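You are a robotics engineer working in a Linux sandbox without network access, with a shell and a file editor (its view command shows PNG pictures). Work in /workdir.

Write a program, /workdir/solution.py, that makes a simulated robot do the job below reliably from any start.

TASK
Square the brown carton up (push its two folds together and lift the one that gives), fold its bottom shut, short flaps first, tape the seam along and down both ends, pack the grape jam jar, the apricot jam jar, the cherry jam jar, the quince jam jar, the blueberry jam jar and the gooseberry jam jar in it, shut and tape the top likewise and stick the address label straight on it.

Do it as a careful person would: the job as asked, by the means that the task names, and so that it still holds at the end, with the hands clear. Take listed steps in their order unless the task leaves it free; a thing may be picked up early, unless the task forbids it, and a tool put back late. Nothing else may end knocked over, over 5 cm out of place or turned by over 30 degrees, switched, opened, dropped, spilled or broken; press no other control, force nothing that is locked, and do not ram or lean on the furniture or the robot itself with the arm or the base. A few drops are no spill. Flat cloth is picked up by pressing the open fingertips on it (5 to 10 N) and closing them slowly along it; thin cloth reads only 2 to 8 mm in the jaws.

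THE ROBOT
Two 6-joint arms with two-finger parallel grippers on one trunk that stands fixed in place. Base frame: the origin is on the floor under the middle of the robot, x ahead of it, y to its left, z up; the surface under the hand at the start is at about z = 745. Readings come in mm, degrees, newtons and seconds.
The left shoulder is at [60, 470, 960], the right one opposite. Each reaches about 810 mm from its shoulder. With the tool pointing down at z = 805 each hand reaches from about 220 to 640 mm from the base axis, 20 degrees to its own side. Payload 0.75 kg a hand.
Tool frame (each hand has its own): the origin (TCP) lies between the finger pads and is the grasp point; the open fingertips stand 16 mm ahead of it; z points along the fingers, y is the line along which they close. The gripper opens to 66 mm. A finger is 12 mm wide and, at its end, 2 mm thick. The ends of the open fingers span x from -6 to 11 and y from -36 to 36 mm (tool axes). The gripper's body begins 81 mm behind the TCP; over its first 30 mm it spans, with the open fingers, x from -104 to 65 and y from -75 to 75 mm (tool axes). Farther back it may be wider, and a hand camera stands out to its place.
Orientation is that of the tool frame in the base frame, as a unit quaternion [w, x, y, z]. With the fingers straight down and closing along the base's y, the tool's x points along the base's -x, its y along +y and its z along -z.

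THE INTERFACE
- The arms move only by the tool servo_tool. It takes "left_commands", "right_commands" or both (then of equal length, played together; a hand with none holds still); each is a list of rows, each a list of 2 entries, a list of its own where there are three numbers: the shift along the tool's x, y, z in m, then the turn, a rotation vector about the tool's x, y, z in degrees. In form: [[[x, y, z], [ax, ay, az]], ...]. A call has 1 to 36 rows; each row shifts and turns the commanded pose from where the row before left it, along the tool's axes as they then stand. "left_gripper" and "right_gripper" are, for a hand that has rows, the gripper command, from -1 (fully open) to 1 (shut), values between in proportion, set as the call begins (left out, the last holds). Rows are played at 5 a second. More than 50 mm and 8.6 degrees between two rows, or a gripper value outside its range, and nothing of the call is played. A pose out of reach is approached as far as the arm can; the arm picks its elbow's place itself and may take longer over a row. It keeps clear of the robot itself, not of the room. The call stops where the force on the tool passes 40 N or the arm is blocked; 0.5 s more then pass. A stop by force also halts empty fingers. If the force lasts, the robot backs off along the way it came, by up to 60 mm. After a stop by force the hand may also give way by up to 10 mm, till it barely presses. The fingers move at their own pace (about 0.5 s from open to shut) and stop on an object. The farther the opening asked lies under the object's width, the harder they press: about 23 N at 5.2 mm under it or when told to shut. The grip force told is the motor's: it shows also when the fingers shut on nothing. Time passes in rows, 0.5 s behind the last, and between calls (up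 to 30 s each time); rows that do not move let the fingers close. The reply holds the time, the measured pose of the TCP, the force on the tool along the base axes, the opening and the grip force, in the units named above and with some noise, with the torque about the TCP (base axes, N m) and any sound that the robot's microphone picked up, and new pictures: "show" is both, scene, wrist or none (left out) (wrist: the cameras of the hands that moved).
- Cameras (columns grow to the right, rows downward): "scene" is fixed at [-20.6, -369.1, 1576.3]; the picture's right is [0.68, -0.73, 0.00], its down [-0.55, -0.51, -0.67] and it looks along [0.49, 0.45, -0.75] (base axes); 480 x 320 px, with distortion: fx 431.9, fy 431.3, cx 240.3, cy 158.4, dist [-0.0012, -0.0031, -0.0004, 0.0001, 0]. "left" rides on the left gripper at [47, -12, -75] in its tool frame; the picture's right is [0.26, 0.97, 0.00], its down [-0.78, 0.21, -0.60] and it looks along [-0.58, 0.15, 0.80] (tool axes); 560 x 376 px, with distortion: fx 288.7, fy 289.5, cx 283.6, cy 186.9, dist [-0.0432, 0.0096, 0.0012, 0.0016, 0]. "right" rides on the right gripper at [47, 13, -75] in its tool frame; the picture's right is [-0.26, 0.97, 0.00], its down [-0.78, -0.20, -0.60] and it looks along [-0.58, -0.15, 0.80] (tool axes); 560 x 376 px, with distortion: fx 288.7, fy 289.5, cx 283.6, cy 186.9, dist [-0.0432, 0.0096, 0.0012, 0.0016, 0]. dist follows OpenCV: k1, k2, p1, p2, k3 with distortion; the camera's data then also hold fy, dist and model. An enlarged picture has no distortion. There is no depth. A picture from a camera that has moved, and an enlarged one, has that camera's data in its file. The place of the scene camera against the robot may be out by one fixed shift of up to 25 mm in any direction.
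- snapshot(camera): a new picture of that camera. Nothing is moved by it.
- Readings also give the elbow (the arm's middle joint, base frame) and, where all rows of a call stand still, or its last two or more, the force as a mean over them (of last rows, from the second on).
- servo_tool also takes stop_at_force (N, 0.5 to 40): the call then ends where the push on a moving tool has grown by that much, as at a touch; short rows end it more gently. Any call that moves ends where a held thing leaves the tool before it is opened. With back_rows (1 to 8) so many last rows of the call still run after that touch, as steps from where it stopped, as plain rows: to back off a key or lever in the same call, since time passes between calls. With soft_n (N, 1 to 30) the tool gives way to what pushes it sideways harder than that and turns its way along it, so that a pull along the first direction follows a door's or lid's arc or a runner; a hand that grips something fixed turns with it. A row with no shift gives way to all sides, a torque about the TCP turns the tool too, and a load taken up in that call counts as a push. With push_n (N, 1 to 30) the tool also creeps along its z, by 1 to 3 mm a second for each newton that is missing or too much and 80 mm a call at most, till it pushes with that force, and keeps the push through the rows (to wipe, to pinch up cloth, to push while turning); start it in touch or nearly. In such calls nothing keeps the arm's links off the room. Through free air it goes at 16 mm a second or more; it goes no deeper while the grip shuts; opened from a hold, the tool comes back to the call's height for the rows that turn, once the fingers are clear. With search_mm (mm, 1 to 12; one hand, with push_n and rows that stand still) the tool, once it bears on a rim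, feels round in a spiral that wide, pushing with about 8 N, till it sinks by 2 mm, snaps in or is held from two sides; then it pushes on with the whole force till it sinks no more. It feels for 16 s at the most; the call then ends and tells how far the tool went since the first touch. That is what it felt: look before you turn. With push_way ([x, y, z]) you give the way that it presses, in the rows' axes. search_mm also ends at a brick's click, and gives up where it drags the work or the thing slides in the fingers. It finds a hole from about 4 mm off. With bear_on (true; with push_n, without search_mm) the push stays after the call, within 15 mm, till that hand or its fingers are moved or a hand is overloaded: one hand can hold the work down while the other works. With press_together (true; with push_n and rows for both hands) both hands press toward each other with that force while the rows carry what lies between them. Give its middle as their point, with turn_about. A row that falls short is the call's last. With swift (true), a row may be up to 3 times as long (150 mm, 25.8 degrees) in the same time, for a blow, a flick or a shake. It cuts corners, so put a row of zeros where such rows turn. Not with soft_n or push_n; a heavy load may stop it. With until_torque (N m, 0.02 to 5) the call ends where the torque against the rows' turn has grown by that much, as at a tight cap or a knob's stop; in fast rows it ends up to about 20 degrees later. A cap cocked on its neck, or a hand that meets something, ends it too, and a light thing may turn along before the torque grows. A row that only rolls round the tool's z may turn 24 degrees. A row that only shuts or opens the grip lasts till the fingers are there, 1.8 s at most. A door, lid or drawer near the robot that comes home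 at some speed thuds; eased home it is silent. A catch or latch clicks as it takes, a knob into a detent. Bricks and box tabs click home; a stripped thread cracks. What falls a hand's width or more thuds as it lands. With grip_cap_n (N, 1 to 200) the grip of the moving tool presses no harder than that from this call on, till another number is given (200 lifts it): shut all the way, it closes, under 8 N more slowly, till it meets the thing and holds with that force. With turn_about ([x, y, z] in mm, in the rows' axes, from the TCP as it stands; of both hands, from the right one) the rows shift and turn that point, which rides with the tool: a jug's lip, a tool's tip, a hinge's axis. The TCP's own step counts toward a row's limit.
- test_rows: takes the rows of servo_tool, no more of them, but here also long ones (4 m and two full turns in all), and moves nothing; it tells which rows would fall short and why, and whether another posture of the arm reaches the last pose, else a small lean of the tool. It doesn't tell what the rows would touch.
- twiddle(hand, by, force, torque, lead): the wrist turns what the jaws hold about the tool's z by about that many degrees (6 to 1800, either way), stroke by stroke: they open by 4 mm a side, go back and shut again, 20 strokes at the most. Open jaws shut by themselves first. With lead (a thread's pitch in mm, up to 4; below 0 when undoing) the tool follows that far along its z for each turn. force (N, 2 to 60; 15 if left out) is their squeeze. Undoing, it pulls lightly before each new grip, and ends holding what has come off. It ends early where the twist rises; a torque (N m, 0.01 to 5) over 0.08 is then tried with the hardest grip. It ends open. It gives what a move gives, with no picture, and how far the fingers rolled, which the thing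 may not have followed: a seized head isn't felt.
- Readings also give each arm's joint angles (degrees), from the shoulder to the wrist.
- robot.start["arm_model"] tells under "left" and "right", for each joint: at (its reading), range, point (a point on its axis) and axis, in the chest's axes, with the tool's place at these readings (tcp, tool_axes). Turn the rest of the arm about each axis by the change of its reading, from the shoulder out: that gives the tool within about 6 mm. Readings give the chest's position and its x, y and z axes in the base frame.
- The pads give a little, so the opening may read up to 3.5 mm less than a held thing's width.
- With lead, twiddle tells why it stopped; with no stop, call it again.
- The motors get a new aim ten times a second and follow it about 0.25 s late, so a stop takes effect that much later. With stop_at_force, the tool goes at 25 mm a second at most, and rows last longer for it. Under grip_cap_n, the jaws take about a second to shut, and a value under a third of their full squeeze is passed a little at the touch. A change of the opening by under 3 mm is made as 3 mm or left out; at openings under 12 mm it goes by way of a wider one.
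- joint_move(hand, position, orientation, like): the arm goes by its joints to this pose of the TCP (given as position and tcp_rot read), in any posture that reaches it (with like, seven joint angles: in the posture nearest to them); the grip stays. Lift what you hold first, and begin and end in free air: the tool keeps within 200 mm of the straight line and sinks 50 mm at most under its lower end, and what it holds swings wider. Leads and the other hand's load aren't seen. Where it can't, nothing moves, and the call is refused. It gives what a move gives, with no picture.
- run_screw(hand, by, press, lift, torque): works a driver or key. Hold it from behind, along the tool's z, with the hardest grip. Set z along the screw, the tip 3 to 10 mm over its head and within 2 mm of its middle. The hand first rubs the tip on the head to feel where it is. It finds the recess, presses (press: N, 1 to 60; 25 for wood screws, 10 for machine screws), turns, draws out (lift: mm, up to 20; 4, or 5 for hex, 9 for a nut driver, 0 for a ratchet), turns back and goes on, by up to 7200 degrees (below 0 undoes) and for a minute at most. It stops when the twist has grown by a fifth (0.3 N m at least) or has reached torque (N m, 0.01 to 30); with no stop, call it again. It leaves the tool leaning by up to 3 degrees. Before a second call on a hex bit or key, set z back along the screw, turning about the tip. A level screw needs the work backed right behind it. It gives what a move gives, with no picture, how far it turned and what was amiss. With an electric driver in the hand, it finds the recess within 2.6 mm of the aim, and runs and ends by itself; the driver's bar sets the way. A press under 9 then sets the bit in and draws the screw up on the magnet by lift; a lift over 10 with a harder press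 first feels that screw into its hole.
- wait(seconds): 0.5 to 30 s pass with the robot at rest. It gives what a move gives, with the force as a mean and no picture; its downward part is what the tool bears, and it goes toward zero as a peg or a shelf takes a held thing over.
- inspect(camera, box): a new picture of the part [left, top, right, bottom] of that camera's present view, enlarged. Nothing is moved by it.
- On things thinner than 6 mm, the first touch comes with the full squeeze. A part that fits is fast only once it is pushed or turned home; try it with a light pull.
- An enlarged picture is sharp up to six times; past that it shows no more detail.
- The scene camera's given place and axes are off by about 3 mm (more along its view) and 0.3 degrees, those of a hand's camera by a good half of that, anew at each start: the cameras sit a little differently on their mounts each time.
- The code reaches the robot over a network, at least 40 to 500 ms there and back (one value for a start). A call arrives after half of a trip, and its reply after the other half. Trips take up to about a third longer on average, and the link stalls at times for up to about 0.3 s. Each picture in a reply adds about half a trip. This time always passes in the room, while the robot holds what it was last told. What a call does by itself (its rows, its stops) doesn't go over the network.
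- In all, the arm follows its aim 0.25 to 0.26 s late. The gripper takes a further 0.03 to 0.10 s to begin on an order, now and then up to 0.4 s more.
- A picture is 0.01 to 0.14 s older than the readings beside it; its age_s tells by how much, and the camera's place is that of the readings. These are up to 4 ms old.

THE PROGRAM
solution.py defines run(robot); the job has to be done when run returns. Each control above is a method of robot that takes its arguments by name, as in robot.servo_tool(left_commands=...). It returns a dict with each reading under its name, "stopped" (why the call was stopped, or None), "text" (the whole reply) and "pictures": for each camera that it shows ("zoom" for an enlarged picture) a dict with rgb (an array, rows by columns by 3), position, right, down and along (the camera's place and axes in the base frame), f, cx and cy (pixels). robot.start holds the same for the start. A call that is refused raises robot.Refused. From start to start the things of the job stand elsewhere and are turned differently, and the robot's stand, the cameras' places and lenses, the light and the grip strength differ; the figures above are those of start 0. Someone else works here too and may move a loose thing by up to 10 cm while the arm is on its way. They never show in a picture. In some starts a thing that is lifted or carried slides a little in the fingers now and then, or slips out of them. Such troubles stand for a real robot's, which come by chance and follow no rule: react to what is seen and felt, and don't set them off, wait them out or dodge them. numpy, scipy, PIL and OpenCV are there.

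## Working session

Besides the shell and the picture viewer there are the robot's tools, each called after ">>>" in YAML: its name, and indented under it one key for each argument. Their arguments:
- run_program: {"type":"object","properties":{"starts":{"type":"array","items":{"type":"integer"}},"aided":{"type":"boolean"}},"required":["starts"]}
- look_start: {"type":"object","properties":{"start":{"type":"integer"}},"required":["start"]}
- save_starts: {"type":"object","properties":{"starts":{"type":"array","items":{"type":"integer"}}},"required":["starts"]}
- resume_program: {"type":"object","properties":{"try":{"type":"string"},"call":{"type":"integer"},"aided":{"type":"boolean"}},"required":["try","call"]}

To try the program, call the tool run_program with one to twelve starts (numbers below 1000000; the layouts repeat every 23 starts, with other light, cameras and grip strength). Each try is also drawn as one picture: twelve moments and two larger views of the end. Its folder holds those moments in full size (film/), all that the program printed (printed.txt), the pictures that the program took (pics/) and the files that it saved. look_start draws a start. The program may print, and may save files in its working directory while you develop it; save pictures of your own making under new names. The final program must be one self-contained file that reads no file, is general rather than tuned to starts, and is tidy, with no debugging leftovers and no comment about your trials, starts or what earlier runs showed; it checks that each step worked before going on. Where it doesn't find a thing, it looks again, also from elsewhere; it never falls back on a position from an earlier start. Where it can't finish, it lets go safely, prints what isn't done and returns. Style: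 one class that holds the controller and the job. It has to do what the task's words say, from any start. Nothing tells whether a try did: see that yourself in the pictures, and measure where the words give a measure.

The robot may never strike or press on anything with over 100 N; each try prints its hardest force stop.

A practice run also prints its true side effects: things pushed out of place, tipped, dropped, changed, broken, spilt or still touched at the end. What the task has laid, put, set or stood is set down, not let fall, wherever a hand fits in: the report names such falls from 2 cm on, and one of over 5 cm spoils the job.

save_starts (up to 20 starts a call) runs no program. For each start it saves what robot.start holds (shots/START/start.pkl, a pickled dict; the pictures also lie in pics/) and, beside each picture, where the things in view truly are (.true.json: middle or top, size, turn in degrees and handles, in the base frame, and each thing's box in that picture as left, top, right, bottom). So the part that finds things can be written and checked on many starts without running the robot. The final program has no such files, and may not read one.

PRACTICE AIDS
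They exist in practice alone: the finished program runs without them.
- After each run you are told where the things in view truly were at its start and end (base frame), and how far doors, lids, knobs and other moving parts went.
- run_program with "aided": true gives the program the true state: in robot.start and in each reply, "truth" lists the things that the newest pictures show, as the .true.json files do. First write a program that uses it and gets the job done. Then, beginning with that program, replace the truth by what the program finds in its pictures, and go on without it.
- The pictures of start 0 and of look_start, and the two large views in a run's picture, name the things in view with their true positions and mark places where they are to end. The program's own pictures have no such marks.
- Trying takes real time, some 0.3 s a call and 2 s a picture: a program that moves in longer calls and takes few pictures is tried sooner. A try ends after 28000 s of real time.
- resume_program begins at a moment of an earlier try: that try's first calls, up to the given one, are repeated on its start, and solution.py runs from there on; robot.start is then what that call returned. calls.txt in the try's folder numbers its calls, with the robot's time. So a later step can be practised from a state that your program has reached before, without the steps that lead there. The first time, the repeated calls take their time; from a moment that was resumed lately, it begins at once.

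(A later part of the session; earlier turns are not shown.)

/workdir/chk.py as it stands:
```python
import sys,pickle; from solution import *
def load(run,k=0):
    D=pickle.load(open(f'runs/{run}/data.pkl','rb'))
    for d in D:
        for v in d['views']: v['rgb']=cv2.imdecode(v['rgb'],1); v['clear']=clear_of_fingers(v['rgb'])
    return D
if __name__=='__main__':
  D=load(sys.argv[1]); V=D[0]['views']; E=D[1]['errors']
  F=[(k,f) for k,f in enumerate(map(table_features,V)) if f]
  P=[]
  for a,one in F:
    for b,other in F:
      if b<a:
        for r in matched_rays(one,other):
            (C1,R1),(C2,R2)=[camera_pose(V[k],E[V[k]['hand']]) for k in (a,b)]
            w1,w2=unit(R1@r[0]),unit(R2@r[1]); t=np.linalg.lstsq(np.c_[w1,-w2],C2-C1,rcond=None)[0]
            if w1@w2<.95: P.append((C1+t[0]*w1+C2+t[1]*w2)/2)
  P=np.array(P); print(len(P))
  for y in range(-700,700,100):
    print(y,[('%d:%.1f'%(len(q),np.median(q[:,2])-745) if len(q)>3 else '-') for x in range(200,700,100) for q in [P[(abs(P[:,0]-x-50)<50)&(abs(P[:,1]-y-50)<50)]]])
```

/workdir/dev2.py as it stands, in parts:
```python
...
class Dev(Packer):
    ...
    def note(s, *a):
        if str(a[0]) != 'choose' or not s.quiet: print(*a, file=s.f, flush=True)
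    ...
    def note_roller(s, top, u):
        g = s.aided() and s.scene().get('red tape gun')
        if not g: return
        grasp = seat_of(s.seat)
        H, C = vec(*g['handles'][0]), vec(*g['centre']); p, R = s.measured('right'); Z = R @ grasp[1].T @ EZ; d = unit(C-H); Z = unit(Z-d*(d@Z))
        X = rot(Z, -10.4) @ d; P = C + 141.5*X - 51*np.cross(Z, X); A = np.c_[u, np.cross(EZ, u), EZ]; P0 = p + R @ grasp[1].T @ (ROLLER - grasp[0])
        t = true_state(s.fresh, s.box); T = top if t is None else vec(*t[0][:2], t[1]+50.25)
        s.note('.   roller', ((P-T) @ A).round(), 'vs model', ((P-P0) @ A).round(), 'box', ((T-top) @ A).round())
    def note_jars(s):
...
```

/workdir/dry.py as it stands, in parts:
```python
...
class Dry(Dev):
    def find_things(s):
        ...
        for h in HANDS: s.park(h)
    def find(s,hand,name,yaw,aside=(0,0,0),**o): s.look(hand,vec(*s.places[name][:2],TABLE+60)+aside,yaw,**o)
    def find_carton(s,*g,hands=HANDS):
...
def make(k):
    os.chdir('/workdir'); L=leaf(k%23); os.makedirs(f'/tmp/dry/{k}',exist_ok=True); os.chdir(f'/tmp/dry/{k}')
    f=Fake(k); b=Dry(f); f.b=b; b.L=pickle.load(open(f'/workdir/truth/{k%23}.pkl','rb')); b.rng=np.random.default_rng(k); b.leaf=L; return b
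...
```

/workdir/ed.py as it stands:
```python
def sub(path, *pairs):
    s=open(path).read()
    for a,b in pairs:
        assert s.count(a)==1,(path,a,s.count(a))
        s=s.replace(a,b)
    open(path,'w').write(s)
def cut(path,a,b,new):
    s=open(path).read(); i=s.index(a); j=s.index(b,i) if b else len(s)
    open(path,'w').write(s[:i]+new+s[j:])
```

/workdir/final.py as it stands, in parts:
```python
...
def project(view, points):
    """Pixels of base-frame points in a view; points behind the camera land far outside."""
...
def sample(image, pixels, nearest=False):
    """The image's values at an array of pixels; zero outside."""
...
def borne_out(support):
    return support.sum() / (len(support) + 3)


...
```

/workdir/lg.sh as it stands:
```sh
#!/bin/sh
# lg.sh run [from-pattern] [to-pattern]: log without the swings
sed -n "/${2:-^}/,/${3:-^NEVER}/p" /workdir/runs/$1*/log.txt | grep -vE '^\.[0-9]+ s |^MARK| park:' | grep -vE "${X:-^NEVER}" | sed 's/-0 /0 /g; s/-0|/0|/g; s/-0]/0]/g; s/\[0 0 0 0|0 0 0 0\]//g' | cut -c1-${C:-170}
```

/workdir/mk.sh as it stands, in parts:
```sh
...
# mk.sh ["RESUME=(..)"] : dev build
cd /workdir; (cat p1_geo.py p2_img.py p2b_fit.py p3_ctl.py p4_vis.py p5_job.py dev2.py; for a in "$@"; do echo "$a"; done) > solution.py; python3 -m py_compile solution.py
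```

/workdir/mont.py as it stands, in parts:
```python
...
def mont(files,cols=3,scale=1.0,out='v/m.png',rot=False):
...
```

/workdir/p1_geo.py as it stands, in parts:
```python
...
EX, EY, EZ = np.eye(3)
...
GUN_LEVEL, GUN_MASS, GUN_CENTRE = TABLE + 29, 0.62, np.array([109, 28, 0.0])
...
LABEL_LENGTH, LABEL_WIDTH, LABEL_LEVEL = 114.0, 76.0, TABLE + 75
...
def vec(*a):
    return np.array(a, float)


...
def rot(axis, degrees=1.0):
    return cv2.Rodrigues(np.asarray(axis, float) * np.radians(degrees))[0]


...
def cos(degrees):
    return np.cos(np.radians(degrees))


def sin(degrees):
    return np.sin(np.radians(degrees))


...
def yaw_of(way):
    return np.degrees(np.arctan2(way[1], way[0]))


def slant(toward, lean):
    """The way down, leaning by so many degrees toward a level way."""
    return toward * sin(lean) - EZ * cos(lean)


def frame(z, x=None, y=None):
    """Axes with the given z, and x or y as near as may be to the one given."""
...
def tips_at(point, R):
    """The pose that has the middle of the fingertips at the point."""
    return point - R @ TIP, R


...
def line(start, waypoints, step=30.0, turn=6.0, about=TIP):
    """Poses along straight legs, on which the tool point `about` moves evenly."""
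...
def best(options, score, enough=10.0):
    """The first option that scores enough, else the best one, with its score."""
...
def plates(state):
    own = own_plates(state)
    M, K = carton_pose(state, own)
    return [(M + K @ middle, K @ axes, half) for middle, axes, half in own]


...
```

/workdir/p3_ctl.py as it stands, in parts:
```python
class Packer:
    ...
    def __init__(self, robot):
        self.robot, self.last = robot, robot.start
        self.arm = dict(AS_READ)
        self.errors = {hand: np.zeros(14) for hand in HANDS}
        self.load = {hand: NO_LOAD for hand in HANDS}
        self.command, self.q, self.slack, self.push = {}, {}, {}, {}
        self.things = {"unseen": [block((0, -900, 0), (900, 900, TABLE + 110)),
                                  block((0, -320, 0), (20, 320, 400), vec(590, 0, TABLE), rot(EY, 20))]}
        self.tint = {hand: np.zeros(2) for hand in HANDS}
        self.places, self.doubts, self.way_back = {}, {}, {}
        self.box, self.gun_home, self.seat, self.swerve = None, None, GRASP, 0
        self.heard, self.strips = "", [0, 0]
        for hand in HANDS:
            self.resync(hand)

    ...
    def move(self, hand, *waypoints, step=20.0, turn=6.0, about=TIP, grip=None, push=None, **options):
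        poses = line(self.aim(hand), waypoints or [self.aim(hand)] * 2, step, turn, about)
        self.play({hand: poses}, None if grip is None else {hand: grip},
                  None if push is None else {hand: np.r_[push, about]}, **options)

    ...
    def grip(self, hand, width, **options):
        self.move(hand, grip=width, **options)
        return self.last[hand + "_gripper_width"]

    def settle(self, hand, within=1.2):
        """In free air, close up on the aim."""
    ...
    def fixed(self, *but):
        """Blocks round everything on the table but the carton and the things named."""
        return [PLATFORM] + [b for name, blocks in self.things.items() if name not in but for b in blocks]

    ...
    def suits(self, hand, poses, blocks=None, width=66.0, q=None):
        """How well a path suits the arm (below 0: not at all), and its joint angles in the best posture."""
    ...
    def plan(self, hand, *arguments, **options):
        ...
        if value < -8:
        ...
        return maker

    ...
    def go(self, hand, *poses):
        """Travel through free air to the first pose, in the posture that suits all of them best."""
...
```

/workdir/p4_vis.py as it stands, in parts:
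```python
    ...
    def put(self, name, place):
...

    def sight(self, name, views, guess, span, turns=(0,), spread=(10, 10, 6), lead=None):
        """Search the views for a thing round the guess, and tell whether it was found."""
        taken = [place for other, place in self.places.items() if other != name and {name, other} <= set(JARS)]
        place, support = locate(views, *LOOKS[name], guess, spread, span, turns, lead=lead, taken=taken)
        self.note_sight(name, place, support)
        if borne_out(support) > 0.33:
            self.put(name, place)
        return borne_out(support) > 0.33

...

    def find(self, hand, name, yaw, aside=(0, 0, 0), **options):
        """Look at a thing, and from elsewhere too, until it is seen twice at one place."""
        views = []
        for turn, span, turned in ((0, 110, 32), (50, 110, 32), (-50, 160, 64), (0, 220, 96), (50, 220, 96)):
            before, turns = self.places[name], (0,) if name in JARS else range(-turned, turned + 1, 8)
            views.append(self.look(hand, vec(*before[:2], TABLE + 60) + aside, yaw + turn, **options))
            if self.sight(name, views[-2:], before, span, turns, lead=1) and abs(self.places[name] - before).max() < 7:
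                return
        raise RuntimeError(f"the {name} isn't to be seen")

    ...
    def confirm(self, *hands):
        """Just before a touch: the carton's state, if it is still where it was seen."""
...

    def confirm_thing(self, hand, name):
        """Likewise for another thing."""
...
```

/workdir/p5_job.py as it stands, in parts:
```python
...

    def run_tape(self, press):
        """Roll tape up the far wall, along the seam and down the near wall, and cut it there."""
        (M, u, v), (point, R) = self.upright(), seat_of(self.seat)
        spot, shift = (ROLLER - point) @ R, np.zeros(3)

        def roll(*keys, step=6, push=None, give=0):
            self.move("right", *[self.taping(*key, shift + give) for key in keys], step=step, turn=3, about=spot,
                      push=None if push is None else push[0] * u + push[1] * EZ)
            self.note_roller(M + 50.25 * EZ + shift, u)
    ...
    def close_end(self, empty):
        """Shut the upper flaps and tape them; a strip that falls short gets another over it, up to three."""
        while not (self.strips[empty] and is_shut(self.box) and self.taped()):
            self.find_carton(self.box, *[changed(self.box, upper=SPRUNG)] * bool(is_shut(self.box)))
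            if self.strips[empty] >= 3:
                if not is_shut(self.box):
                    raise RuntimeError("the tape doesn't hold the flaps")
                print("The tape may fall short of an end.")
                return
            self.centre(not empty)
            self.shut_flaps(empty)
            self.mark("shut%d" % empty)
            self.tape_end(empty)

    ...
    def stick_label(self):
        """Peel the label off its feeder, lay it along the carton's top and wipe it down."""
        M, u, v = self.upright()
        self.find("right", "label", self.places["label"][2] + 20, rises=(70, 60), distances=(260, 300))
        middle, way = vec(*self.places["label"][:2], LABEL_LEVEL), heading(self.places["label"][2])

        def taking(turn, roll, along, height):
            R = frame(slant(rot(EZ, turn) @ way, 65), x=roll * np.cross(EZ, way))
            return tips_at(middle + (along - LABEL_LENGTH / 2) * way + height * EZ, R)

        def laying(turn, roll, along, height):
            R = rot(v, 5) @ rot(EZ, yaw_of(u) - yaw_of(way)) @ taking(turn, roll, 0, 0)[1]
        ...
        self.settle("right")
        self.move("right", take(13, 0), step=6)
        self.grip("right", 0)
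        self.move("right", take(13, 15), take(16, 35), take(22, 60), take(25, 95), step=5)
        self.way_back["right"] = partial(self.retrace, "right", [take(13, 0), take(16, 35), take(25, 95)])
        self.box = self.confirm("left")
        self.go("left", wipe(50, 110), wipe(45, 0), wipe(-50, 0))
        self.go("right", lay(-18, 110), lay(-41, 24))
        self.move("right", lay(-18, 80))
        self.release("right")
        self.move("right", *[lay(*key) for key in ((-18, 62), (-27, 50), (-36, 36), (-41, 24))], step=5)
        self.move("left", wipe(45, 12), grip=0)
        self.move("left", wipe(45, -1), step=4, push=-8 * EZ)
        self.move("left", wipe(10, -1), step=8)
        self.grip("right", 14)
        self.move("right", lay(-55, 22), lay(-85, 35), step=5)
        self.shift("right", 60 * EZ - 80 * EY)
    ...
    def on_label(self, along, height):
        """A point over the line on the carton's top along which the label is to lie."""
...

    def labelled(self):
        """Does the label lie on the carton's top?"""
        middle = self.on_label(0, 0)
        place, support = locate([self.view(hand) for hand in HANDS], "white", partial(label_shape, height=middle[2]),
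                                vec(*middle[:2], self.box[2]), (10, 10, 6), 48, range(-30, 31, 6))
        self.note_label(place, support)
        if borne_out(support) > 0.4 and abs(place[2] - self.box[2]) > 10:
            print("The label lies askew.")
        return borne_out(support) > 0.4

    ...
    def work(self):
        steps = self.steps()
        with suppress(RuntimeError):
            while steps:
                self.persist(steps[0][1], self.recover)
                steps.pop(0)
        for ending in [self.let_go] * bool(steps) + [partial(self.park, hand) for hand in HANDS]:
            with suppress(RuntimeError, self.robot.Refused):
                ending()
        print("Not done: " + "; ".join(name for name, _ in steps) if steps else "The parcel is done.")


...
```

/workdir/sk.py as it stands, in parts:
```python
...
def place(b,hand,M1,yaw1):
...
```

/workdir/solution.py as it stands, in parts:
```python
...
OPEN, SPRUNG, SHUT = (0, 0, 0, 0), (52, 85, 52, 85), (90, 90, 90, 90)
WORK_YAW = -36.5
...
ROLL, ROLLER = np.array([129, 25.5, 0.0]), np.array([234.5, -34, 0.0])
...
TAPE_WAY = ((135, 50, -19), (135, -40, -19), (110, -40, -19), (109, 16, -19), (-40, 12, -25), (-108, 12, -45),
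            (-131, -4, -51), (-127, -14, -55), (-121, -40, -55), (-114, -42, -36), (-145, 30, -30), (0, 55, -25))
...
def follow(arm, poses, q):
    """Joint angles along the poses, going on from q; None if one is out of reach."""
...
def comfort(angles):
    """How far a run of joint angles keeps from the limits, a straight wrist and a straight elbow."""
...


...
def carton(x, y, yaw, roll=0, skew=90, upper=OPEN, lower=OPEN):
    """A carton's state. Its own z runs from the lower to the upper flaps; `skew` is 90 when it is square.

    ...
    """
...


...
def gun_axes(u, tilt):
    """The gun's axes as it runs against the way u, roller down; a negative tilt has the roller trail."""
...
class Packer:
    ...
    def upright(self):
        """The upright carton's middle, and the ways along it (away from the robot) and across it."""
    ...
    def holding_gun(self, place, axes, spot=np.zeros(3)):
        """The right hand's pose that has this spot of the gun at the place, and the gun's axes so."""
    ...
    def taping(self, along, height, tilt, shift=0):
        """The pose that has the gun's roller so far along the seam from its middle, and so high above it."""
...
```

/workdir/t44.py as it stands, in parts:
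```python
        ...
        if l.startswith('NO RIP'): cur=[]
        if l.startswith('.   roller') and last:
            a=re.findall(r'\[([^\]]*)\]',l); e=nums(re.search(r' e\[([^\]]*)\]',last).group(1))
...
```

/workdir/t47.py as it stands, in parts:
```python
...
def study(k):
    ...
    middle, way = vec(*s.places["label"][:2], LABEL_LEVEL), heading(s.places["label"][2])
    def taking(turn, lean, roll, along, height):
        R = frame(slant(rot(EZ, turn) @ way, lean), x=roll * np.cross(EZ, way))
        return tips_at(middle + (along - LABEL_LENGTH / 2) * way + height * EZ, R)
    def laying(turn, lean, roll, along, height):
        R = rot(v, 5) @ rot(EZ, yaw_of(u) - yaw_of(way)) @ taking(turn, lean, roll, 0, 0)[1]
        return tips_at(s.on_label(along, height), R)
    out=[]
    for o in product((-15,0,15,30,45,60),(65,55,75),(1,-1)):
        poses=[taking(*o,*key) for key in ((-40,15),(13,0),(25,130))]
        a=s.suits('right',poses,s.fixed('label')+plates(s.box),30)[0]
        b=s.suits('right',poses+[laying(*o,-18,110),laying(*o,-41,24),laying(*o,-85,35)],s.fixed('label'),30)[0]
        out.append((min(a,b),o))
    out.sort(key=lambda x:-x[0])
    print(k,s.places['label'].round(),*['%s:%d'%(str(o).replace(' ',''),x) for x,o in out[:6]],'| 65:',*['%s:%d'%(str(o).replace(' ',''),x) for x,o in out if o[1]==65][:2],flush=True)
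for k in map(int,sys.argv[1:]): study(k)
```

```bash
cd /workdir; cat > e8.py <<'E'
from ed import *
cut('p5_job.py','        def taking(turn, roll, along, height):','        self.move("right", lay(-18, 80))','''        def taking(turn, lean, roll, along, height):
            R = frame(slant(rot(EZ, turn) @ way, lean), x=roll * np.cross(EZ, way))
            return tips_at(middle + (along - LABEL_LENGTH / 2) * way + height * EZ, R)

        def laying(turn, lean, roll, along, height):
            R = rot(v, 5) @ rot(EZ, yaw_of(u) - yaw_of(way)) @ taking(turn, lean, roll, 0, 0)[1]
            return tips_at(self.on_label(along, height), R)

        def wiping(lean, turn, roll, along, height):
            return tips_at(self.on_label(along, height + 2), frame(slant(rot(EZ, turn) @ -v, lean), y=roll * v))

        def poses(option):
            return [taking(*option, *key) for key in ((-40, 15), (13, 0), (25, 125))] + [
                laying(*option, *key) for key in ((-18, 110), (-41, 24), (-85, 35))]

        def score(option):
            return min(self.suits("right", poses(option)[:3], self.fixed("label") + plates(self.box), 30)[0],
                       self.suits("right", poses(option), self.fixed("label"), 30)[0])

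        option, value = best(product((15, 30, 0, 45, 60), (65, 55), (-1, 1)), score, 1)
        self.note("LABEL", option, round(value))
        if value < -8:
            raise RuntimeError("the right hand has no room at the label")
        take, lay = partial(taking, *option), partial(laying, *option)
        wipe = self.plan("left", wiping, product((30, 20, 10), (0, 20, -20, 40), (1, -1)),
                         [(50, 110), (45, 0), (-50, 0)], width=0)
        self.go("right", *poses(option))
        self.move("right", take(-15, 3), step=10, grip=26)
        self.confirm_thing("right", "label")
        self.settle("right")
        self.move("right", take(13, 0), step=6)
        self.grip("right", 0)
        self.move("right", take(13, 15), take(16, 35), take(22, 60), take(25, 125), step=5)
        self.way_back["right"] = partial(self.retrace, "right", [take(13, 0), take(16, 35), take(25, 125), lay(-18, 110)])
        self.box = self.confirm("left")
        self.move("right", lay(-18, 110))
        self.go("left", wipe(50, 110), wipe(45, 0), wipe(-50, 0))
''')
sub('p5_job.py',('self.places["label"][2] + 20, rises=(70, 60)','self.places["label"][2] + 20, least=0.55, rises=(70, 60)'),
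('''        if borne_out(support) > 0.4 and abs(place[2] - self.box[2]) > 10:
            print("The label lies askew.")
''','''        if borne_out(support) > 0.4 and abs(place[2] - self.box[2]) > 10:
            self.undone.append("getting the label straight")
'''),
('print("The tape may fall short of an end.")','self.undone.append("taping down both ends")'),
('''        print("Not done: " + "; ".join(name for name, _ in steps) if steps else "The parcel is done.")''',
'''        self.undone += [name for name, _ in steps]
        print("Not done: " + "; ".join(self.undone) if self.undone else "The parcel is done.")'''))
sub('p3_ctl.py',('self.heard, self.strips = "", [0, 0]','self.heard, self.strips, self.undone = "", [0, 0], []'))
sub('p4_vis.py',('spread=(10, 10, 6), lead=None):','spread=(10, 10, 6), lead=None, least=0.33):'),
('''        if borne_out(support) > 0.33:
            self.put(name, place)
        return borne_out(support) > 0.33''','''        if borne_out(support) > least:
            self.put(name, place)
        return borne_out(support) > least'''),
('aside=(0, 0, 0), **options):','aside=(0, 0, 0), least=0.33, **options):'),
('''            if self.sight(name, views[-2:], before, span, turns, lead=1) and abs(self.places[name] - before).max() < 7:
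                return''','''            seen = self.sight(name, views[-2:], before, span, turns, lead=1, least=least)
            if seen and abs(self.places[name] - before).max() < 7:
                return'''))
sub('dry.py',('aside=(0,0,0),**o)','aside=(0,0,0),least=0,**o)'))
E
python3 e8.py; ./mk.sh "RESUME=('122_start80',10)"; X='^\.see|^calib' C=150 ./lg.sh 122_start74 | head -40; ls runs/122_start74/film
```

```text
== 0 finding the things
  BOX 364 -92 y-3.0 r90 k3.6  0.85/228 err -4 -4 0 0 2 0 0 0 0
== 1 squaring the carton up
GOAL [367.4 -20.2   5. ] -3
WAY 373 13 [([364.0, -50.0, 5.0], (90, 66, 66)), ([364.0, -22.0, 5.0], (90, -70, -104))]
.conf 366 -91 y-3.6 r90 k3.6  0.73/77
.51 p slide:1486 |l [307 52 763] e[1.6 1.4 1.7] F[0 0 0] w66 |r [290 -226 762] e[-0.3 0.7 0.3] F[0 0 0] w66
.52 p slide:1487 |l [303 39 764] e[-1.8 0.2 2.1] F[1 6 2] w66 |r [290 -218 762] e[-1.5 -2.4 0.2] F[-5 -11 4] w66
.53 p slide:1488 |l [288 71 764] e[0.8 -1.2 2.1] F[1 3 0] w66 |r [310 -187 762] e[0.5 -4.2 0.3] F[-3 -11 2] w66
.54 p slide:1489 |l [287 81 762] e[1.2 -0.9 0.7] F[2 -6 -2] w66 |r [309 -192 762] e[-0.7 1.2 0.4] F[0 -1 -1] w66
.55 p slide:1490 |l [287 90 810] e[1.7 1.1 -1.5] F[2 -2 -1] w66 |r [309 -201 809] e[-1.3 -1.4 -2.2] F[3 2 -2] w66
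  BOX 368 -49 y5.6 r90 k2.4  0.84/239 err -2 -4 1 0 0 0 0 0 0
GOAL [367.4 -20.2   5. ] -3
WAY 69 2 [([368.0, -21.0, 6.0], (90, -70, -104))]
.conf 370 -49 y4.8 r90 k2.4  0.80/44
.67 p slide:1486 |l [424 98 762] e[-0.2 2.1 0.1] F[-6 6 0] w66 |r [486 -178 764] e[0.3 -0.5 2.5] F[-3 -2 1] w66
.68 p slide:1487 |l [424 87 762] e[-2.2 2.5 0.1] F[0 6 1] w66 |r [485 -170 762] e[0.9 -4.4 0.4] F[-3 -10 0] w66
.69 p slide:1488 |l [426 113 761] e[-0.3 -0.4 -0.4] F[7 -2 0] w66 |r [486 -146 762] e[4.1 -7.3 0.9] F[1 -8 0] w66
.70 p slide:1489 |l [425 122 761] e[-0.3 -0.7 -0.3] F[1 -2 -1] w66 |r [482 -148 762] e[-0.9 0.7 0.2] F[6 4 -2] w66
.71 p slide:1490 |l [424 130 811] e[-0.6 -0.1 -0.6] F[4 -3 -2] w66 |r [482 -156 810] e[-1.7 -0.7 -1.6] F[0 1 -2] w66
  BOX 369 -23 y6.1 r90 k1.7  0.81/240 err -1 -4 1 0 0 0 0 0 0
GOAL [367.4 -20.2   5. ] -3
.conf 373 -22 y4.6 r90 k1.7  0.83/102
.84 p open_up:1503 |r [315 -183 798] e[7.1 -1.4 31.2] F[-3 -2 8] w22 STOP stopped in row 3 (right hand): the force on the tool passed its limit at 50 
TROUBLE open_up:1503/move:1006/play:1002/check:971 stopped in row 3 (right hand): the force on the tool passed its limit at 50 N (the readings are fro
  state 370 -19 y5.3 r90 k2.1  z6 p-0
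.86 p let_go:2250 |l [525 -20 824] e[1.6 -1.5 7.9] F[1 0 -5] w66
.87 p draw_off:2240 |l [524 20 893] e[3.8 -1.5 17.1] F[3 -1 -2] w66
.88 p let_go:2250 |r [314 -184 798] e[-1.1 -0.2 0.3] F[-3 -2 -5] w47
.89 p draw_off:2240 |r [320 -218 865] e[2.2 2.2 4.1] F[-1 1 -1] w47
  BOX 369 -23 y6.0 r90 k1.5  0.81/244 err -2 -4 1 0 0 0 0 0 0
GOAL [367.4 -20.2   5. ] -3
.conf 373 -22 y4.6 r90 k1.5  0.80/104
.102 p open_up:1503 |r [315 -184 796] e[7 -1.8 30.1] F[-3 -2 8] w2 STOP stopped in row 3 (right hand): the force on the tool passed its limit at 49 N 
TROUBLE open_up:1503/move:1006/play:1002/check:971 stopped in row 3 (right hand): the force on the tool passed its limit at 49 N (the readings are fro
  state 370 -19 y5.3 r90 k2.1  z6 p-0
.104 p let_go:2250 |l [525 -22 826] e[2.3 -2.4 10 ] F[8 -6 -6] w66
.105 p draw_off:2240 |l [522 20 892] e[2.6 -1.2 17 ] F[-4 3 -2] w66
.106 p let_go:2250 |r [315 -184 797] e[0.1 0.1 0.5] F[0 0 -6] w27
.107 p draw_off:2240 |r [320 -219 864] e[2.5 2 4.3] F[1 1 -2] w27
00_0s.png
01_24s.png
02_78s.png
03_123s.png
04_151s.png
05_186s.png
06_236s.png
07_293s.png
08_346s.png
09_399s.png
10_489s.png
11_505s.png
```

>>> resume_program:
  try: "122_start80"
  call: 571
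  aided: true

```text
start 80: the program ran to its end; ended at 2147 s after 473 calls; force stops 0; side effects: none; picture: runs/123_start80/film.png
truly, at the start (base frame, mm): brown carton middle [308.0, 45.0, 747.0], turned 13.0 degrees; grape jam jar middle [426.0, 258.0, 783.0], turned 36.0 degrees; brown carton inside top [318.0, 4.0, 818.0], turned 13.0 degrees; apricot jam jar middle [506.0, 300.0, 783.0], turned 14.0 degrees; cherry jam jar middle [385.0, 336.0, 783.0], turned 48.0 degrees; quince jam jar middle [465.0, 378.0, 783.0], turned 23.0 degrees; blueberry jam jar middle [345.0, 414.0, 783.0], turned 28.0 degrees; gooseberry jam jar middle [424.0, 456.0, 783.0], turned 40.0 degrees; address label middle [474.0, -202.0, 820.0], turned -107.0 degrees; brown carton left wall middle [279.0, 39.0, 753.0], turned to 2.0 degrees (shut 90.0, open 0.0); brown carton left bottom flap middle [297.0, -39.0, 753.0], turned to 0.0 degrees (shut 90.0, open 0.0); brown carton left top flap middle [260.0, 116.0, 753.0], turned to 0.0 degrees (shut 90.0, open 0.0); brown carton front bottom flap middle [327.0, -36.0, 747.0], turned to 0.0 degrees (shut 90.0, open 0.0); brown carton front top flap middle [289.0, 127.0, 747.0], turned to 0.0 degrees (shut 90.0, open 0.0); brown carton back wall middle [444.0, 77.0, 756.0], turned to 178.0 degrees (shut 90.0, open 0.0); brown carton back bottom flap middle [463.0, -4.0, 756.0], turned to 0.0 degrees (shut 90.0, open 0.0)
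truly, at the end (base frame, mm): brown carton middle [382.0, 68.0, 795.0], turned -36.0 degrees; address label middle [317.0, -2.0, 845.0], turned -127.0 degrees; brown carton left top flap middle [284.0, 49.0, 839.0], turned to 89.7 degrees (shut 90.0, open 0.0); brown carton front top flap middle [361.0, 39.0, 843.0], turned to 89.9 degrees (shut 90.0, open 0.0); brown carton back top flap middle [315.0, -17.0, 843.0], turned to 89.9 degrees (shut 90.0, open 0.0); red tape gun middle [404.0, -429.0, 774.0], turned 14.0 degrees; brown carton left wall middle [256.0, 71.0, 795.0], turned to 91.4 degrees (shut 90.0, open 0.0); jam jar board middle [426.0, 357.0, 750.0], turned 27.0 degrees; brown carton right top flap middle [392.0, -28.0, 839.0], turned to 89.7 degrees (shut 90.0, open 0.0); label feeder middle [499.0, -209.0, 782.0], turned -107.0 degrees; brown carton back wall middle [294.0, -46.0, 795.0], turned to 88.6 degrees (shut 90.0, open 0.0); brown carton right wall middle [420.0, -50.0, 795.0], turned to 91.4 degrees (shut 90.0, open 0.0)
truly, parts that move: brown carton left wall turns from 90 (shut) to 0 (open) degrees: 2 at the start, 2 to 135 on the way, 91.4 at the end; brown carton left bottom flap turns from 90 (shut) to 0 (open) degrees: 0 at the start, -1.9 to 100.3 on the way, 89.7 at the end; brown carton left top flap turns from 90 (shut) to 0 (open) degrees: 0 at the start, -43.1 to 90 on the way, 89.7 at the end; brown carton front bottom flap turns from 90 (shut) to 0 (open) degrees: 0 at the start, -5.2 to 90.3 on the way, 90 at the end; brown carton front top flap turns from 90 (shut) to 0 (open) degrees: 0 at the start, -23.2 to 90.3 on the way, 89.9 at the end; brown carton back wall turns from 90 (shut) to 0 (open) degrees: 178 at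 the start, 45 to 178 on the way, 88.6 at the end; brown carton back bottom flap turns from 90 (shut) to 0 (open) degrees: 0 at the start, -12.8 to 90.3 on the way, 90 at the end; brown carton back top flap turns from 90 (shut) to 0 (open) degrees: 0 at the start, -0.9 to 90.3 on the way, 89.9 at the end
Not done: taping down both ends
```

```bash
cd /workdir; grep -E "run_tape|press_wall|roller|heard|  tape |NO |seat|give|bear" runs/123_start80/log.txt | head -62 | awk '/^\.[0-9]/{printf "\n%s",$0; next}{printf " ; %s",$0}' | sed 's/run_tape/rt/; s/\.   roller/R/; s/vs model/m/; s/\. / /g; s/\.\]/]/g; s/  */ /g' | cut -c1-170; echo; grep -E "  tape |NO |TROUBLE|label \[|LABEL" runs/123_start80/log.txt
```

```text
 ; seat [46 -6.5 36.6] 0.47 true [55 1 -9] 36.1 ; seat [47.6 -5.8 35.3] 0.35 true [ 51 -1 -11] 35.8
.688 p rt:1938 |r [432 -46 995] e[0.4 -0.6 1.3] F[0 2 -4] w22 ; R [137 -4 -41] m [-0 -6 -3] box [-2 -3 -1]
.690 p rt:1939 |r [416 -34 996] e[0.1 0.6 2.8] F[2 4 -5] w22 ; R [117 0 -40] m [ 0 -4 -4] box [-2 -3 -1]
.692 p bear:1041 |r [414 -32 996] e[-2.3 2 2.5] F[4 -2 -4] w22
.693 p bear:1046 |r [411 -30 996] e[-1.9 2.1 2.6] F[4 -2 -4] w22
.694 p bear:1046 |r [409 -29 996] e[-1.3 1.4 2.5] F[4 -2 -3] w22
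.695 p bear:1046 |r [408 -28 996] e[-0.7 0.8 2.2] F[4 -2 -4] w22
.696 p bear:1041 |r [404 -26 995] e[-4.5 3.4 2 ] F[5 -3 -4] w23
.697 p bear:1046 |r [398 -21 996] e[-4.7 3.5 2.8] F[5 -1 -5] w24
.698 p bear:1046 |r [396 -21 996] e[-1.1 0.5 3.1] F[4 -6 -5] w24 ; give -14
.699 p press_wall:1933 |r [393 -19 1006] e[-4 2.1 -1.4] F[5 -6 -7] w24 ; R [118 -5 -25] m [28 -6 2] box [ 7 -3 -1]
.701 p bear:1041 |r [393 -19 1006] e[-4.3 2.4 -1 ] F[4 -3 -6] w24
.702 p bear:1046 |r [391 -17 1007] e[-3.2 1.8 0 ] F[4 -6 -8] w24 ; give -18
.703 p press_wall:1933 |r [387 -14 1023] e[-6.8 4.7 -0.7] F[4 -6 -8] w24 HEARD rip ; R [116 -4 -7] m [34 -7 4] box [ 7 -3 -1]
.705 p rt:1951 |r [401 -24 1050] e[-2.2 1.4 0.2] F[2 0 -3] w22 ; R [110 8 12] m [11 5 -5] box [ 7 -3 -1]
.707 p rt:1952 |r [389 -14 1051] e[-0.2 1 5.2] F[2 1 -2] w22 ; R [96 9 13] m [11 4 -5] box [ 7 -3 -1]
.709 p bear:1041 |r [390 -16 1049] e[0.6 -1.2 3.4] F[1 2 4] w22 HEARD rip
.710 p bear:1046 |r [390 -16 1049] e[0.7 -1.3 -0.1] F[0 -1 1] w22
.711 p rt:1954 |r [356 7 1046] e[1.3 -2.2 -3.3] F[0 -3 0] w23 HEARD rip ; R [70 2 11] m [24 2 -2] box [ 7 -3 -4]
.718 p rt:1956 |r [183 128 1017] e[-0.1 -3.4 -9.3] F[1 -8 -2] w23 HEARD rip, rip, rip ; R [-80 3 11] m [21 8 4] box [ 7 -3 -4]
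.720 p rt:1957 |r [152 147 1007] e[-9.7 -0.3 -10.8] F[0 -6 -6] w22 ; R [-113 -2 3] m [13 4 -0] box [ 7 -3 -4]
.722 p rt:1958 |r [134 166 991] e[0.3 -0.8 1.3] F[-1 1 -4] w22 ; R [-120 7 1] m [13 5 0] box [ 7 -3 -4]
.724 p rt:1959 |r [130 167 971] e[-4.3 0.4 0.7] F[0 4 -4] w22 ; R [-117 1 -12] m [10 -0 -1] box [ 7 -3 -4]
.726 p bear:1041 |r [136 166 970] e[1.6 -0.6 0.1] F[-4 8 -4] w22 HEARD snap, rip
.727 p bear:1041 |r [135 166 968] e[1.1 -0.7 -2.6] F[-4 4 -7] w22 ; give 0
.728 p press_wall:1933 |r [136 166 963] e[1.6 -0.8 1.3] F[-4 -1 -6] w22 HEARD rip ; R [-116 -5 -23] m [ 7 -7 -6] box [ 7 -3 -4]
.730 p bear:1041 |r [136 166 964] e[1.7 -0.8 1.5] F[-4 -1 -5] w22 ; give 0
.731 p press_wall:1933 |r [136 166 956] e[2.1 -1 2.5] F[-5 11 -4] w22 ; R [-117 -5 -32] m [ 5 -8 -7] box [ 7 -3 -4]
.733 p bear:1041 |r [136 166 956] e[2 -1 2.5] F[-6 10 -5] w22 ; give 0
.734 p press_wall:1933 |r [137 166 947] e[2.4 -0.6 3.3] F[-2 -7 -4] w22 ; R [-115 -4 -39] m [ 7 -7 -5] box [ 7 -3 -4]
.736 p rt:1963 |r [175 137 983] e[-2.4 0.8 5.3] F[-4 -1 -5] w22 HEARD rip, snap ; R [-120 -4 -41] m [ 3 -8 -8] box [ 7 -3 -4]
.738 p rt:1967 |r [166 143 982] e[-2 0.5 -0.2] F[-2 7 -6] w22 ; R [-131 -6 -41] m [ 4 -8 -7] box [ 7 -3 -4]
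.740 p rt:1968 |r [170 141 1059] e[-1 0.7 0.9] F[0 4 -3] w22 ; R [-143 -7 26] m [ 5 -10 -9] box [ 7 -3 -4] ; heard ripripriprip, rip, ripsnap, ripriprip, snap
.742 p rt:1970 |l [364 70 920] e[-0.7 -0.4 -1.5] F[4 -3 -1] w66
.743 p rt:1971 |r [424 -41 1091] e[0 -0.5 4.3] F[2 2 -2] w22 ; R [132 -7 50] m [ 3 -10 -9] box [ 7 -3 -4] ; seat [47.5 -8.5 36.3] 0.33 true [ 39 1 -14] 34.4 ; seat [47.8 

  tape 0.782608695652174 [np.float64(1.0), np.float64(0.6)]
  tape 1.0 [np.float64(1.0), np.float64(0.6)]
  tape 1.0 [np.float64(1.0), np.float64(0.6)]
  label [  0. -25.] -18 0.14 true [234. -96.  25.] yaw 19 tilt 0 [819.0, 821.0]
LABEL (15, 65, -1) 3
  label [ -9. -24.] 0 0.95 true [-10. -26.  50.] yaw -1 tilt 0 [845.0, 846.0]
```

```bash
cd /workdir; cat > t48.py <<'E'
from vt import *
ims=[]
for run in ('122_start84','122_start86'):
  D=[d for d in load(run) if d['kind']=='sight' and d['name']=='tape gun' and d['by']=='find'][:1]
  for d in D:
    v=d['views'][0]; x=d['found']; A=rot(EZ,x[2])
    for z in (GUN_LEVEL+27,):
        a,b=np.meshgrid(np.arange(60,270,.3),np.arange(90,-70,-.3))
        P=vec(*x[:2],z)+a[...,None]*A[:,0]+b[...,None]*A[:,1]
        im=sample(v['rgb'],project(v,P))[...,::-1].copy()
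        for t in range(60,270,20): cv2.putText(im,str(t),(int((t-60)/.3),12),0,.4,(255,255,0)); cv2.line(im,(int((t-60)/.3),14),(int((t-60)/.3),24),(255,255,0))
        for t in range(-60,90,20): cv2.putText(im,str(t),(0,int((90-t)/.3)),0,.4,(255,255,0))
        cv2.circle(im,(int((234.5-60)/.3),int((90+34)/.3)),40,(0,255,0),1)
        for tilt in (19,10):
            n=vec(-sin(tilt),-cos(tilt))*vec(-1,1); p=vec(234.5,-34)+12*vec(-sin(tilt),-cos(tilt)); q=p+45*vec(-cos(tilt),sin(tilt))
            cv2.line(im,(int((p[0]-60)/.3),int((90-p[1])/.3)),(int((q[0]-60)/.3),int((90-q[1])/.3)),(255,0,0),1)
        ims.append(im); print(v['C']-vec(*x[:2],z)-A@vec(220,-34,0))
mont(ims,2,1)
E
python3 t48.py
```

```text
[-220.8   42.9  281.1]
[-221.2   64.5  290.8]
```

View /workdir/v/m.png

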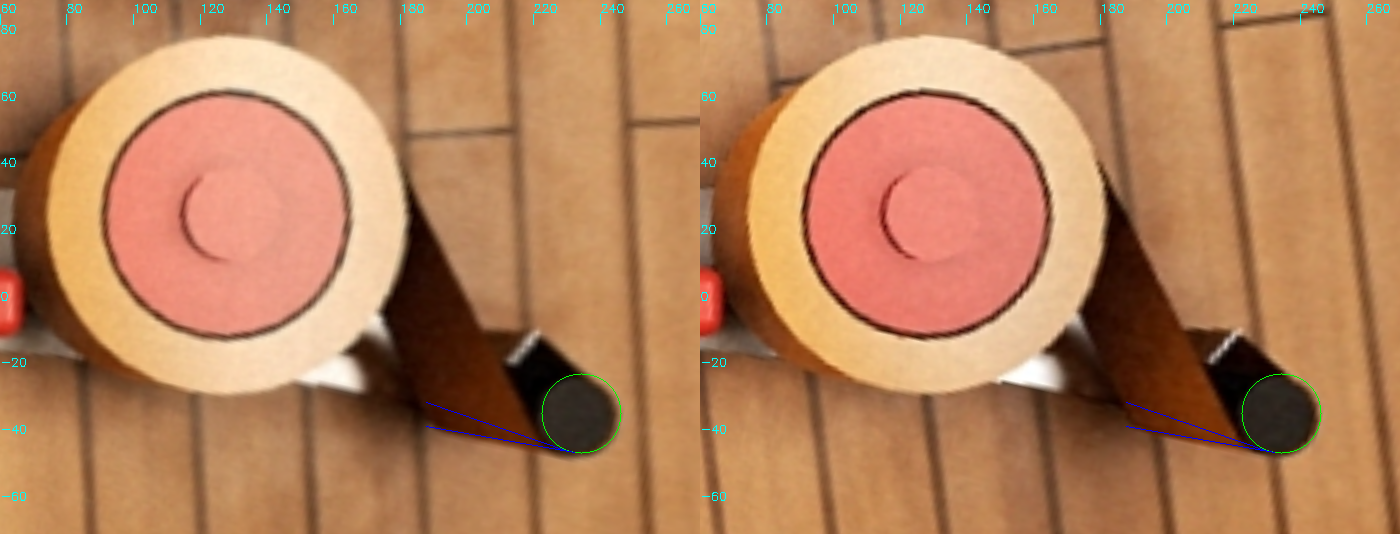

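```bash
cd /workdir; cat > t49.py <<'E'
from solution import *
import dry
s=dry.make(11); s.find_things()
for lower in (OPEN,SHUT):
  for place in ((335,10),(345,0),(335,-40),(325,25)):
    s.box=carton(*place,WORK_YAW+place[1]/10,upper=SHUT,lower=lower); s.swerve=0
    print(lower[0],place)
    for key in [(135,-40,t) for t in (-19,-14,-10,-6)]+[(110,-40,-19),(110,-40,-12),(109,16,-19),(109,16,-12),(-131,-4,-51),(-127,-14,-55),(-121,-40,-55),(-145,30,-30)]:
        base=s.suits('right',[s.taping(135,50,-19)],[])[1][0]
        q=follow(s.arm['right'],line(s.taping(135,50,-19),[s.taping(*key)]),base)
        if q is None: print('   ',key,None); continue
        if place in ((335,10),(335,-40)) and lower==SHUT or comfort(q[-1:])<3: print('   ',key,q[-1].round(),round(comfort(q[-1:])))
E
python3 t49.py
```

```text
0 (335, 10)
    (135, -40, -14) [ 49.   9.  96. 171. -18.  -7.] -4
    (135, -40, -10) [ 46.   9.  95. 186. -19. -19.] -34
    (135, -40, -6) [ 43.  10.  94. 198. -21. -29.] -59
    (110, -40, -12) [ 51.   8.  96. 169. -19.  -2.] -1
    (109, 16, -12) [ 51.   7.  88. 173. -29.  -6.] -7
0 (345, 0)
    (135, -40, -14) [ 47.   8.  97. 173. -18.  -9.] -8
    (135, -40, -10) [ 44.   9.  96. 188. -19. -21.] -37
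    (135, -40, -6) [ 41.   9.  95. 200. -21. -31.] -62
    (110, -40, -12) [ 49.   8.  97. 171. -19.  -4.] -4
    (109, 16, -12) [ 49.   6.  89. 174. -29.  -7.] -9
0 (335, -40)
    (135, -40, -10) [ 42.   1. 106. 183. -17. -15.] -28
    (135, -40, -6) [ 38.   1. 105. 199. -18. -29.] -59
    (109, 16, -12) [ 48.  -2.  98. 168. -27.  -1.] 1
0 (325, 25)
    (135, -40, -14) [ 50.  10.  94. 170. -19.  -6.] -3
    (135, -40, -10) [ 48.  10.  93. 184. -20. -17.] -31
    (135, -40, -6) [ 45.  11.  92. 197. -22. -27.] -56
    (110, -40, -12) [ 53.  10.  94. 169. -19.  -1.] 1
    (109, 16, -12) [ 53.   8.  86. 172. -30.  -5.] -6
90 (335, 10)
    (135, -40, -19) [ 52.  13. 105. 118. -10.  45.] -1
    (135, -40, -14) [ 49.  13. 104. 155.  -7.  10.] -7
    (135, -40, -10) [ 46.  13. 103. 195.  -7. -28.] -52
    (135, -40, -6) [ 43.  14. 102. 219. -10. -50.] -100
    (110, -40, -19) [ 56.  13. 105. 112. -13.  52.] 5
    (110, -40, -12) [ 51.  13. 104. 152.  -7.  16.] -5
    (109, 16, -19) [ 56.   9.  99. 141. -19.  23.] 18
    (109, 16, -12) [ 51.   9.  98. 168. -17.  -0.] 3
    (-131, -4, -51) [100.  48.  53. 108. -70.  39.] 32
    (-127, -14, -55) [101.  52.  51. 106. -72.  38.] 25
    (-121, -40, -55) [100.  52.  55. 104. -70.  43.] 23
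    (-145, 30, -30) [ 94.  31.  65. 120. -59.  45.] 65
90 (345, 0)
    (135, -40, -19) [ 51.  13. 105. 118.  -9.  45.] -2
    (135, -40, -14) [ 47.  13. 104. 159.  -6.   5.] -8
    (135, -40, -10) [ 44.  13. 104. 200.  -7. -33.] -62
    (135, -40, -6) [ 41.  14. 102. 222. -11. -53.] -106
    (110, -40, -12) [ 49.  12. 105. 155.  -7.  12.] -6
    (109, 16, -12) [ 49.   8.  99. 169. -16.  -2.] -1
90 (335, -40)
    (135, -40, -19) [ 50.   6. 115.  99. -11.  65.] 1
    (135, -40, -14) [ 45.   5. 115. 125.  -5.  41.] -10
    (135, -40, -10) [ 42.   6. 114. 192.  -4. -24.] -45
    (135, -40, -6) [ 38.   6. 113. 231.  -8. -61.] -123
    (110, -40, -19) [ 54.   6. 115.  99. -14.  67.] 8
    (110, -40, -12) [ 48.   5. 115. 124.  -6.  45.] -8
    (109, 16, -19) [ 54.   1. 109. 131. -19.  34.] 18
    (109, 16, -12) [ 48.   1. 109. 159. -15.   9.] 10
    (-131, -4, -51) [ 99.  43.  62. 107. -73.  45.] 41
    (-127, -14, -55) [100.  47.  61. 105. -75.  44.] 34
    (-121, -40, -55) [100.  48.  64. 104. -73.  48.] 32
    (-145, 30, -30) [ 93.  26.  74. 118. -61.  51.] 75
90 (325, 25)
    (135, -40, -19) [ 54.  15. 103. 120. -10.  43.] 1
    (135, -40, -14) [ 50.  14. 102. 155.  -7.  10.] -5
    (135, -40, -10) [ 48.  15. 101. 191.  -8. -24.] -44
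    (135, -40, -6) [ 45.  15. 100. 215. -11. -46.] -92
    (110, -40, -12) [ 53.  14. 102. 152.  -8.  16.] -4
```

```bash
cd /workdir; cat > t49.py <<'E'
from solution import *
import dry
s=dry.make(11); s.find_things()
def pose(along,height,tilt,sw,lean):
    M,u,_=s.upright()
    return s.holding_gun(M+along*u+(50.25+height)*EZ, rot(u,lean)@gun_axes(rot(EZ,sw)@u,tilt), ROLLER)
for lower in (OPEN,SHUT):
  for place in ((335,10),(335,-40)):
    s.box=carton(*place,WORK_YAW+place[1]/10,upper=SHUT,lower=lower); s.swerve=0
    print(lower[0],place)
    base=s.suits('right',[s.taping(135,50,-19)],[])[1][0]
    for key in [(122,-34,-14),(105,-34,-12),(100,-34,-9),(105,-10,-12)]:
        o=''
        for sw,lean in ((0,0),(4,0),(-4,0),(0,5),(0,-5),(0,9),(0,-9)):
            q=follow(s.arm['right'],line(s.taping(135,50,-19),[pose(*key,sw,lean)]),base)[-1]; o+=' | %d,%d: %4d %4d'%(sw,lean,q[3],q[4])
        print('   ',key,o)
    print('   near',[round(s.suits('right',[s.taping(*k)],[])[0]) for k in TAPE_WAY])
E
python3 t49.py
```

```text
0 (335, 10)
    (122, -34, -14)  | 0,0:  166  -19 | 4,0:  181  -19 | -4,0:  154  -21 | 0,5:  158  -10 | 0,-5:  170  -28 | 0,9:  126   -4 | 0,-9:  171  -36
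    (105, -34, -12)  | 0,0:  168  -20 | 4,0:  181  -19 | -4,0:  155  -21 | 0,5:  160  -11 | 0,-5:  170  -29 | 0,9:  132   -4 | 0,-9:  172  -36
    (100, -34, -9)  | 0,0:  176  -20 | 4,0:  190  -20 | -4,0:  163  -21 | 0,5:  176  -11 | 0,-5:  176  -29 | 0,9:  176   -3 | 0,-9:  176  -36
    (105, -10, -12)  | 0,0:  170  -24 | 4,0:  181  -23 | -4,0:  159  -25 | 0,5:  165  -15 | 0,-5:  172  -33 | 0,9:  155   -8 | 0,-9:  172  -40
   near [9, 17, 21, 27, 74, 54, 33, 31, 32, 65, 48, 66]
0 (335, -40)
    (122, -34, -14)  | 0,0:  160  -18 | 4,0:  176  -16 | -4,0:  147  -20 | 0,5:  145  -10 | 0,-5:  165  -26 | 0,9:  103   -5 | 0,-9:  168  -32
    (105, -34, -12)  | 0,0:  161  -18 | 4,0:  176  -17 | -4,0:  148  -20 | 0,5:  147  -10 | 0,-5:  166  -26 | 0,9:  108   -5 | 0,-9:  168  -33
    (100, -34, -9)  | 0,0:  171  -18 | 4,0:  186  -18 | -4,0:  157  -19 | 0,5:  165   -9 | 0,-5:  173  -26 | 0,9:  137   -3 | 0,-9:  174  -33
    (105, -10, -12)  | 0,0:  164  -22 | 4,0:  177  -21 | -4,0:  153  -24 | 0,5:  156  -14 | 0,-5:  168  -31 | 0,9:  139   -8 | 0,-9:  170  -37
   near [17, 16, 21, 38, 79, 55, 47, 42, 42, 75, 63, 75]
90 (335, 10)
    (122, -34, -14)  | 0,0:  148   -8 | 4,0:  183   -6 | -4,0:  129  -11 | 0,5:   58   -4 | 0,-5:  163  -17 | 0,9:   19  -10 | 0,-9:  167  -24
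    (105, -34, -12)  | 0,0:  151   -8 | 4,0:  185   -7 | -4,0:  132  -11 | 0,5:   62   -4 | 0,-5:  165  -17 | 0,9:   19  -10 | 0,-9:  168  -24
    (100, -34, -9)  | 0,0:  172   -8 | 4,0:  203   -8 | -4,0:  144  -10 | 0,5:  203    1 | 0,-5:  174  -17 | 0,9:  181    9 | 0,-9:  175  -24
    (105, -10, -12)  | 0,0:  160  -12 | 4,0:  183  -11 | -4,0:  144  -15 | 0,5:  122   -4 | 0,-5:  167  -21 | 0,9:   33   -6 | 0,-9:  170  -28
   near [24, -1, 5, 18, 61, 52, 32, 25, 23, 57, 65, 59]
90 (335, -40)
    (122, -34, -14)  | 0,0:  124   -7 | 4,0:  164   -4 | -4,0:  113  -11 | 0,5:   49   -7 | 0,-5:  154  -14 | 0,9:   24  -13 | 0,-9:  161  -21
    (105, -34, -12)  | 0,0:  128   -7 | 4,0:  167   -4 | -4,0:  115  -11 | 0,5:   52   -7 | 0,-5:  156  -14 | 0,9:   25  -13 | 0,-9:  163  -21
    (100, -34, -9)  | 0,0:  151   -5 | 4,0:  202   -5 | -4,0:  125   -9 | 0,5:  210    4 | 0,-5:  167  -14 | 0,9:   10  -11 | 0,-9:  171  -21
    (105, -10, -12)  | 0,0:  147  -10 | 4,0:  173   -8 | -4,0:  132  -14 | 0,5:   92   -5 | 0,-5:  161  -18 | 0,9:   38   -9 | 0,-9:  165  -25
   near [23, 1, 8, 18, 67, 61, 41, 34, 32, 66, 75, 64]
```

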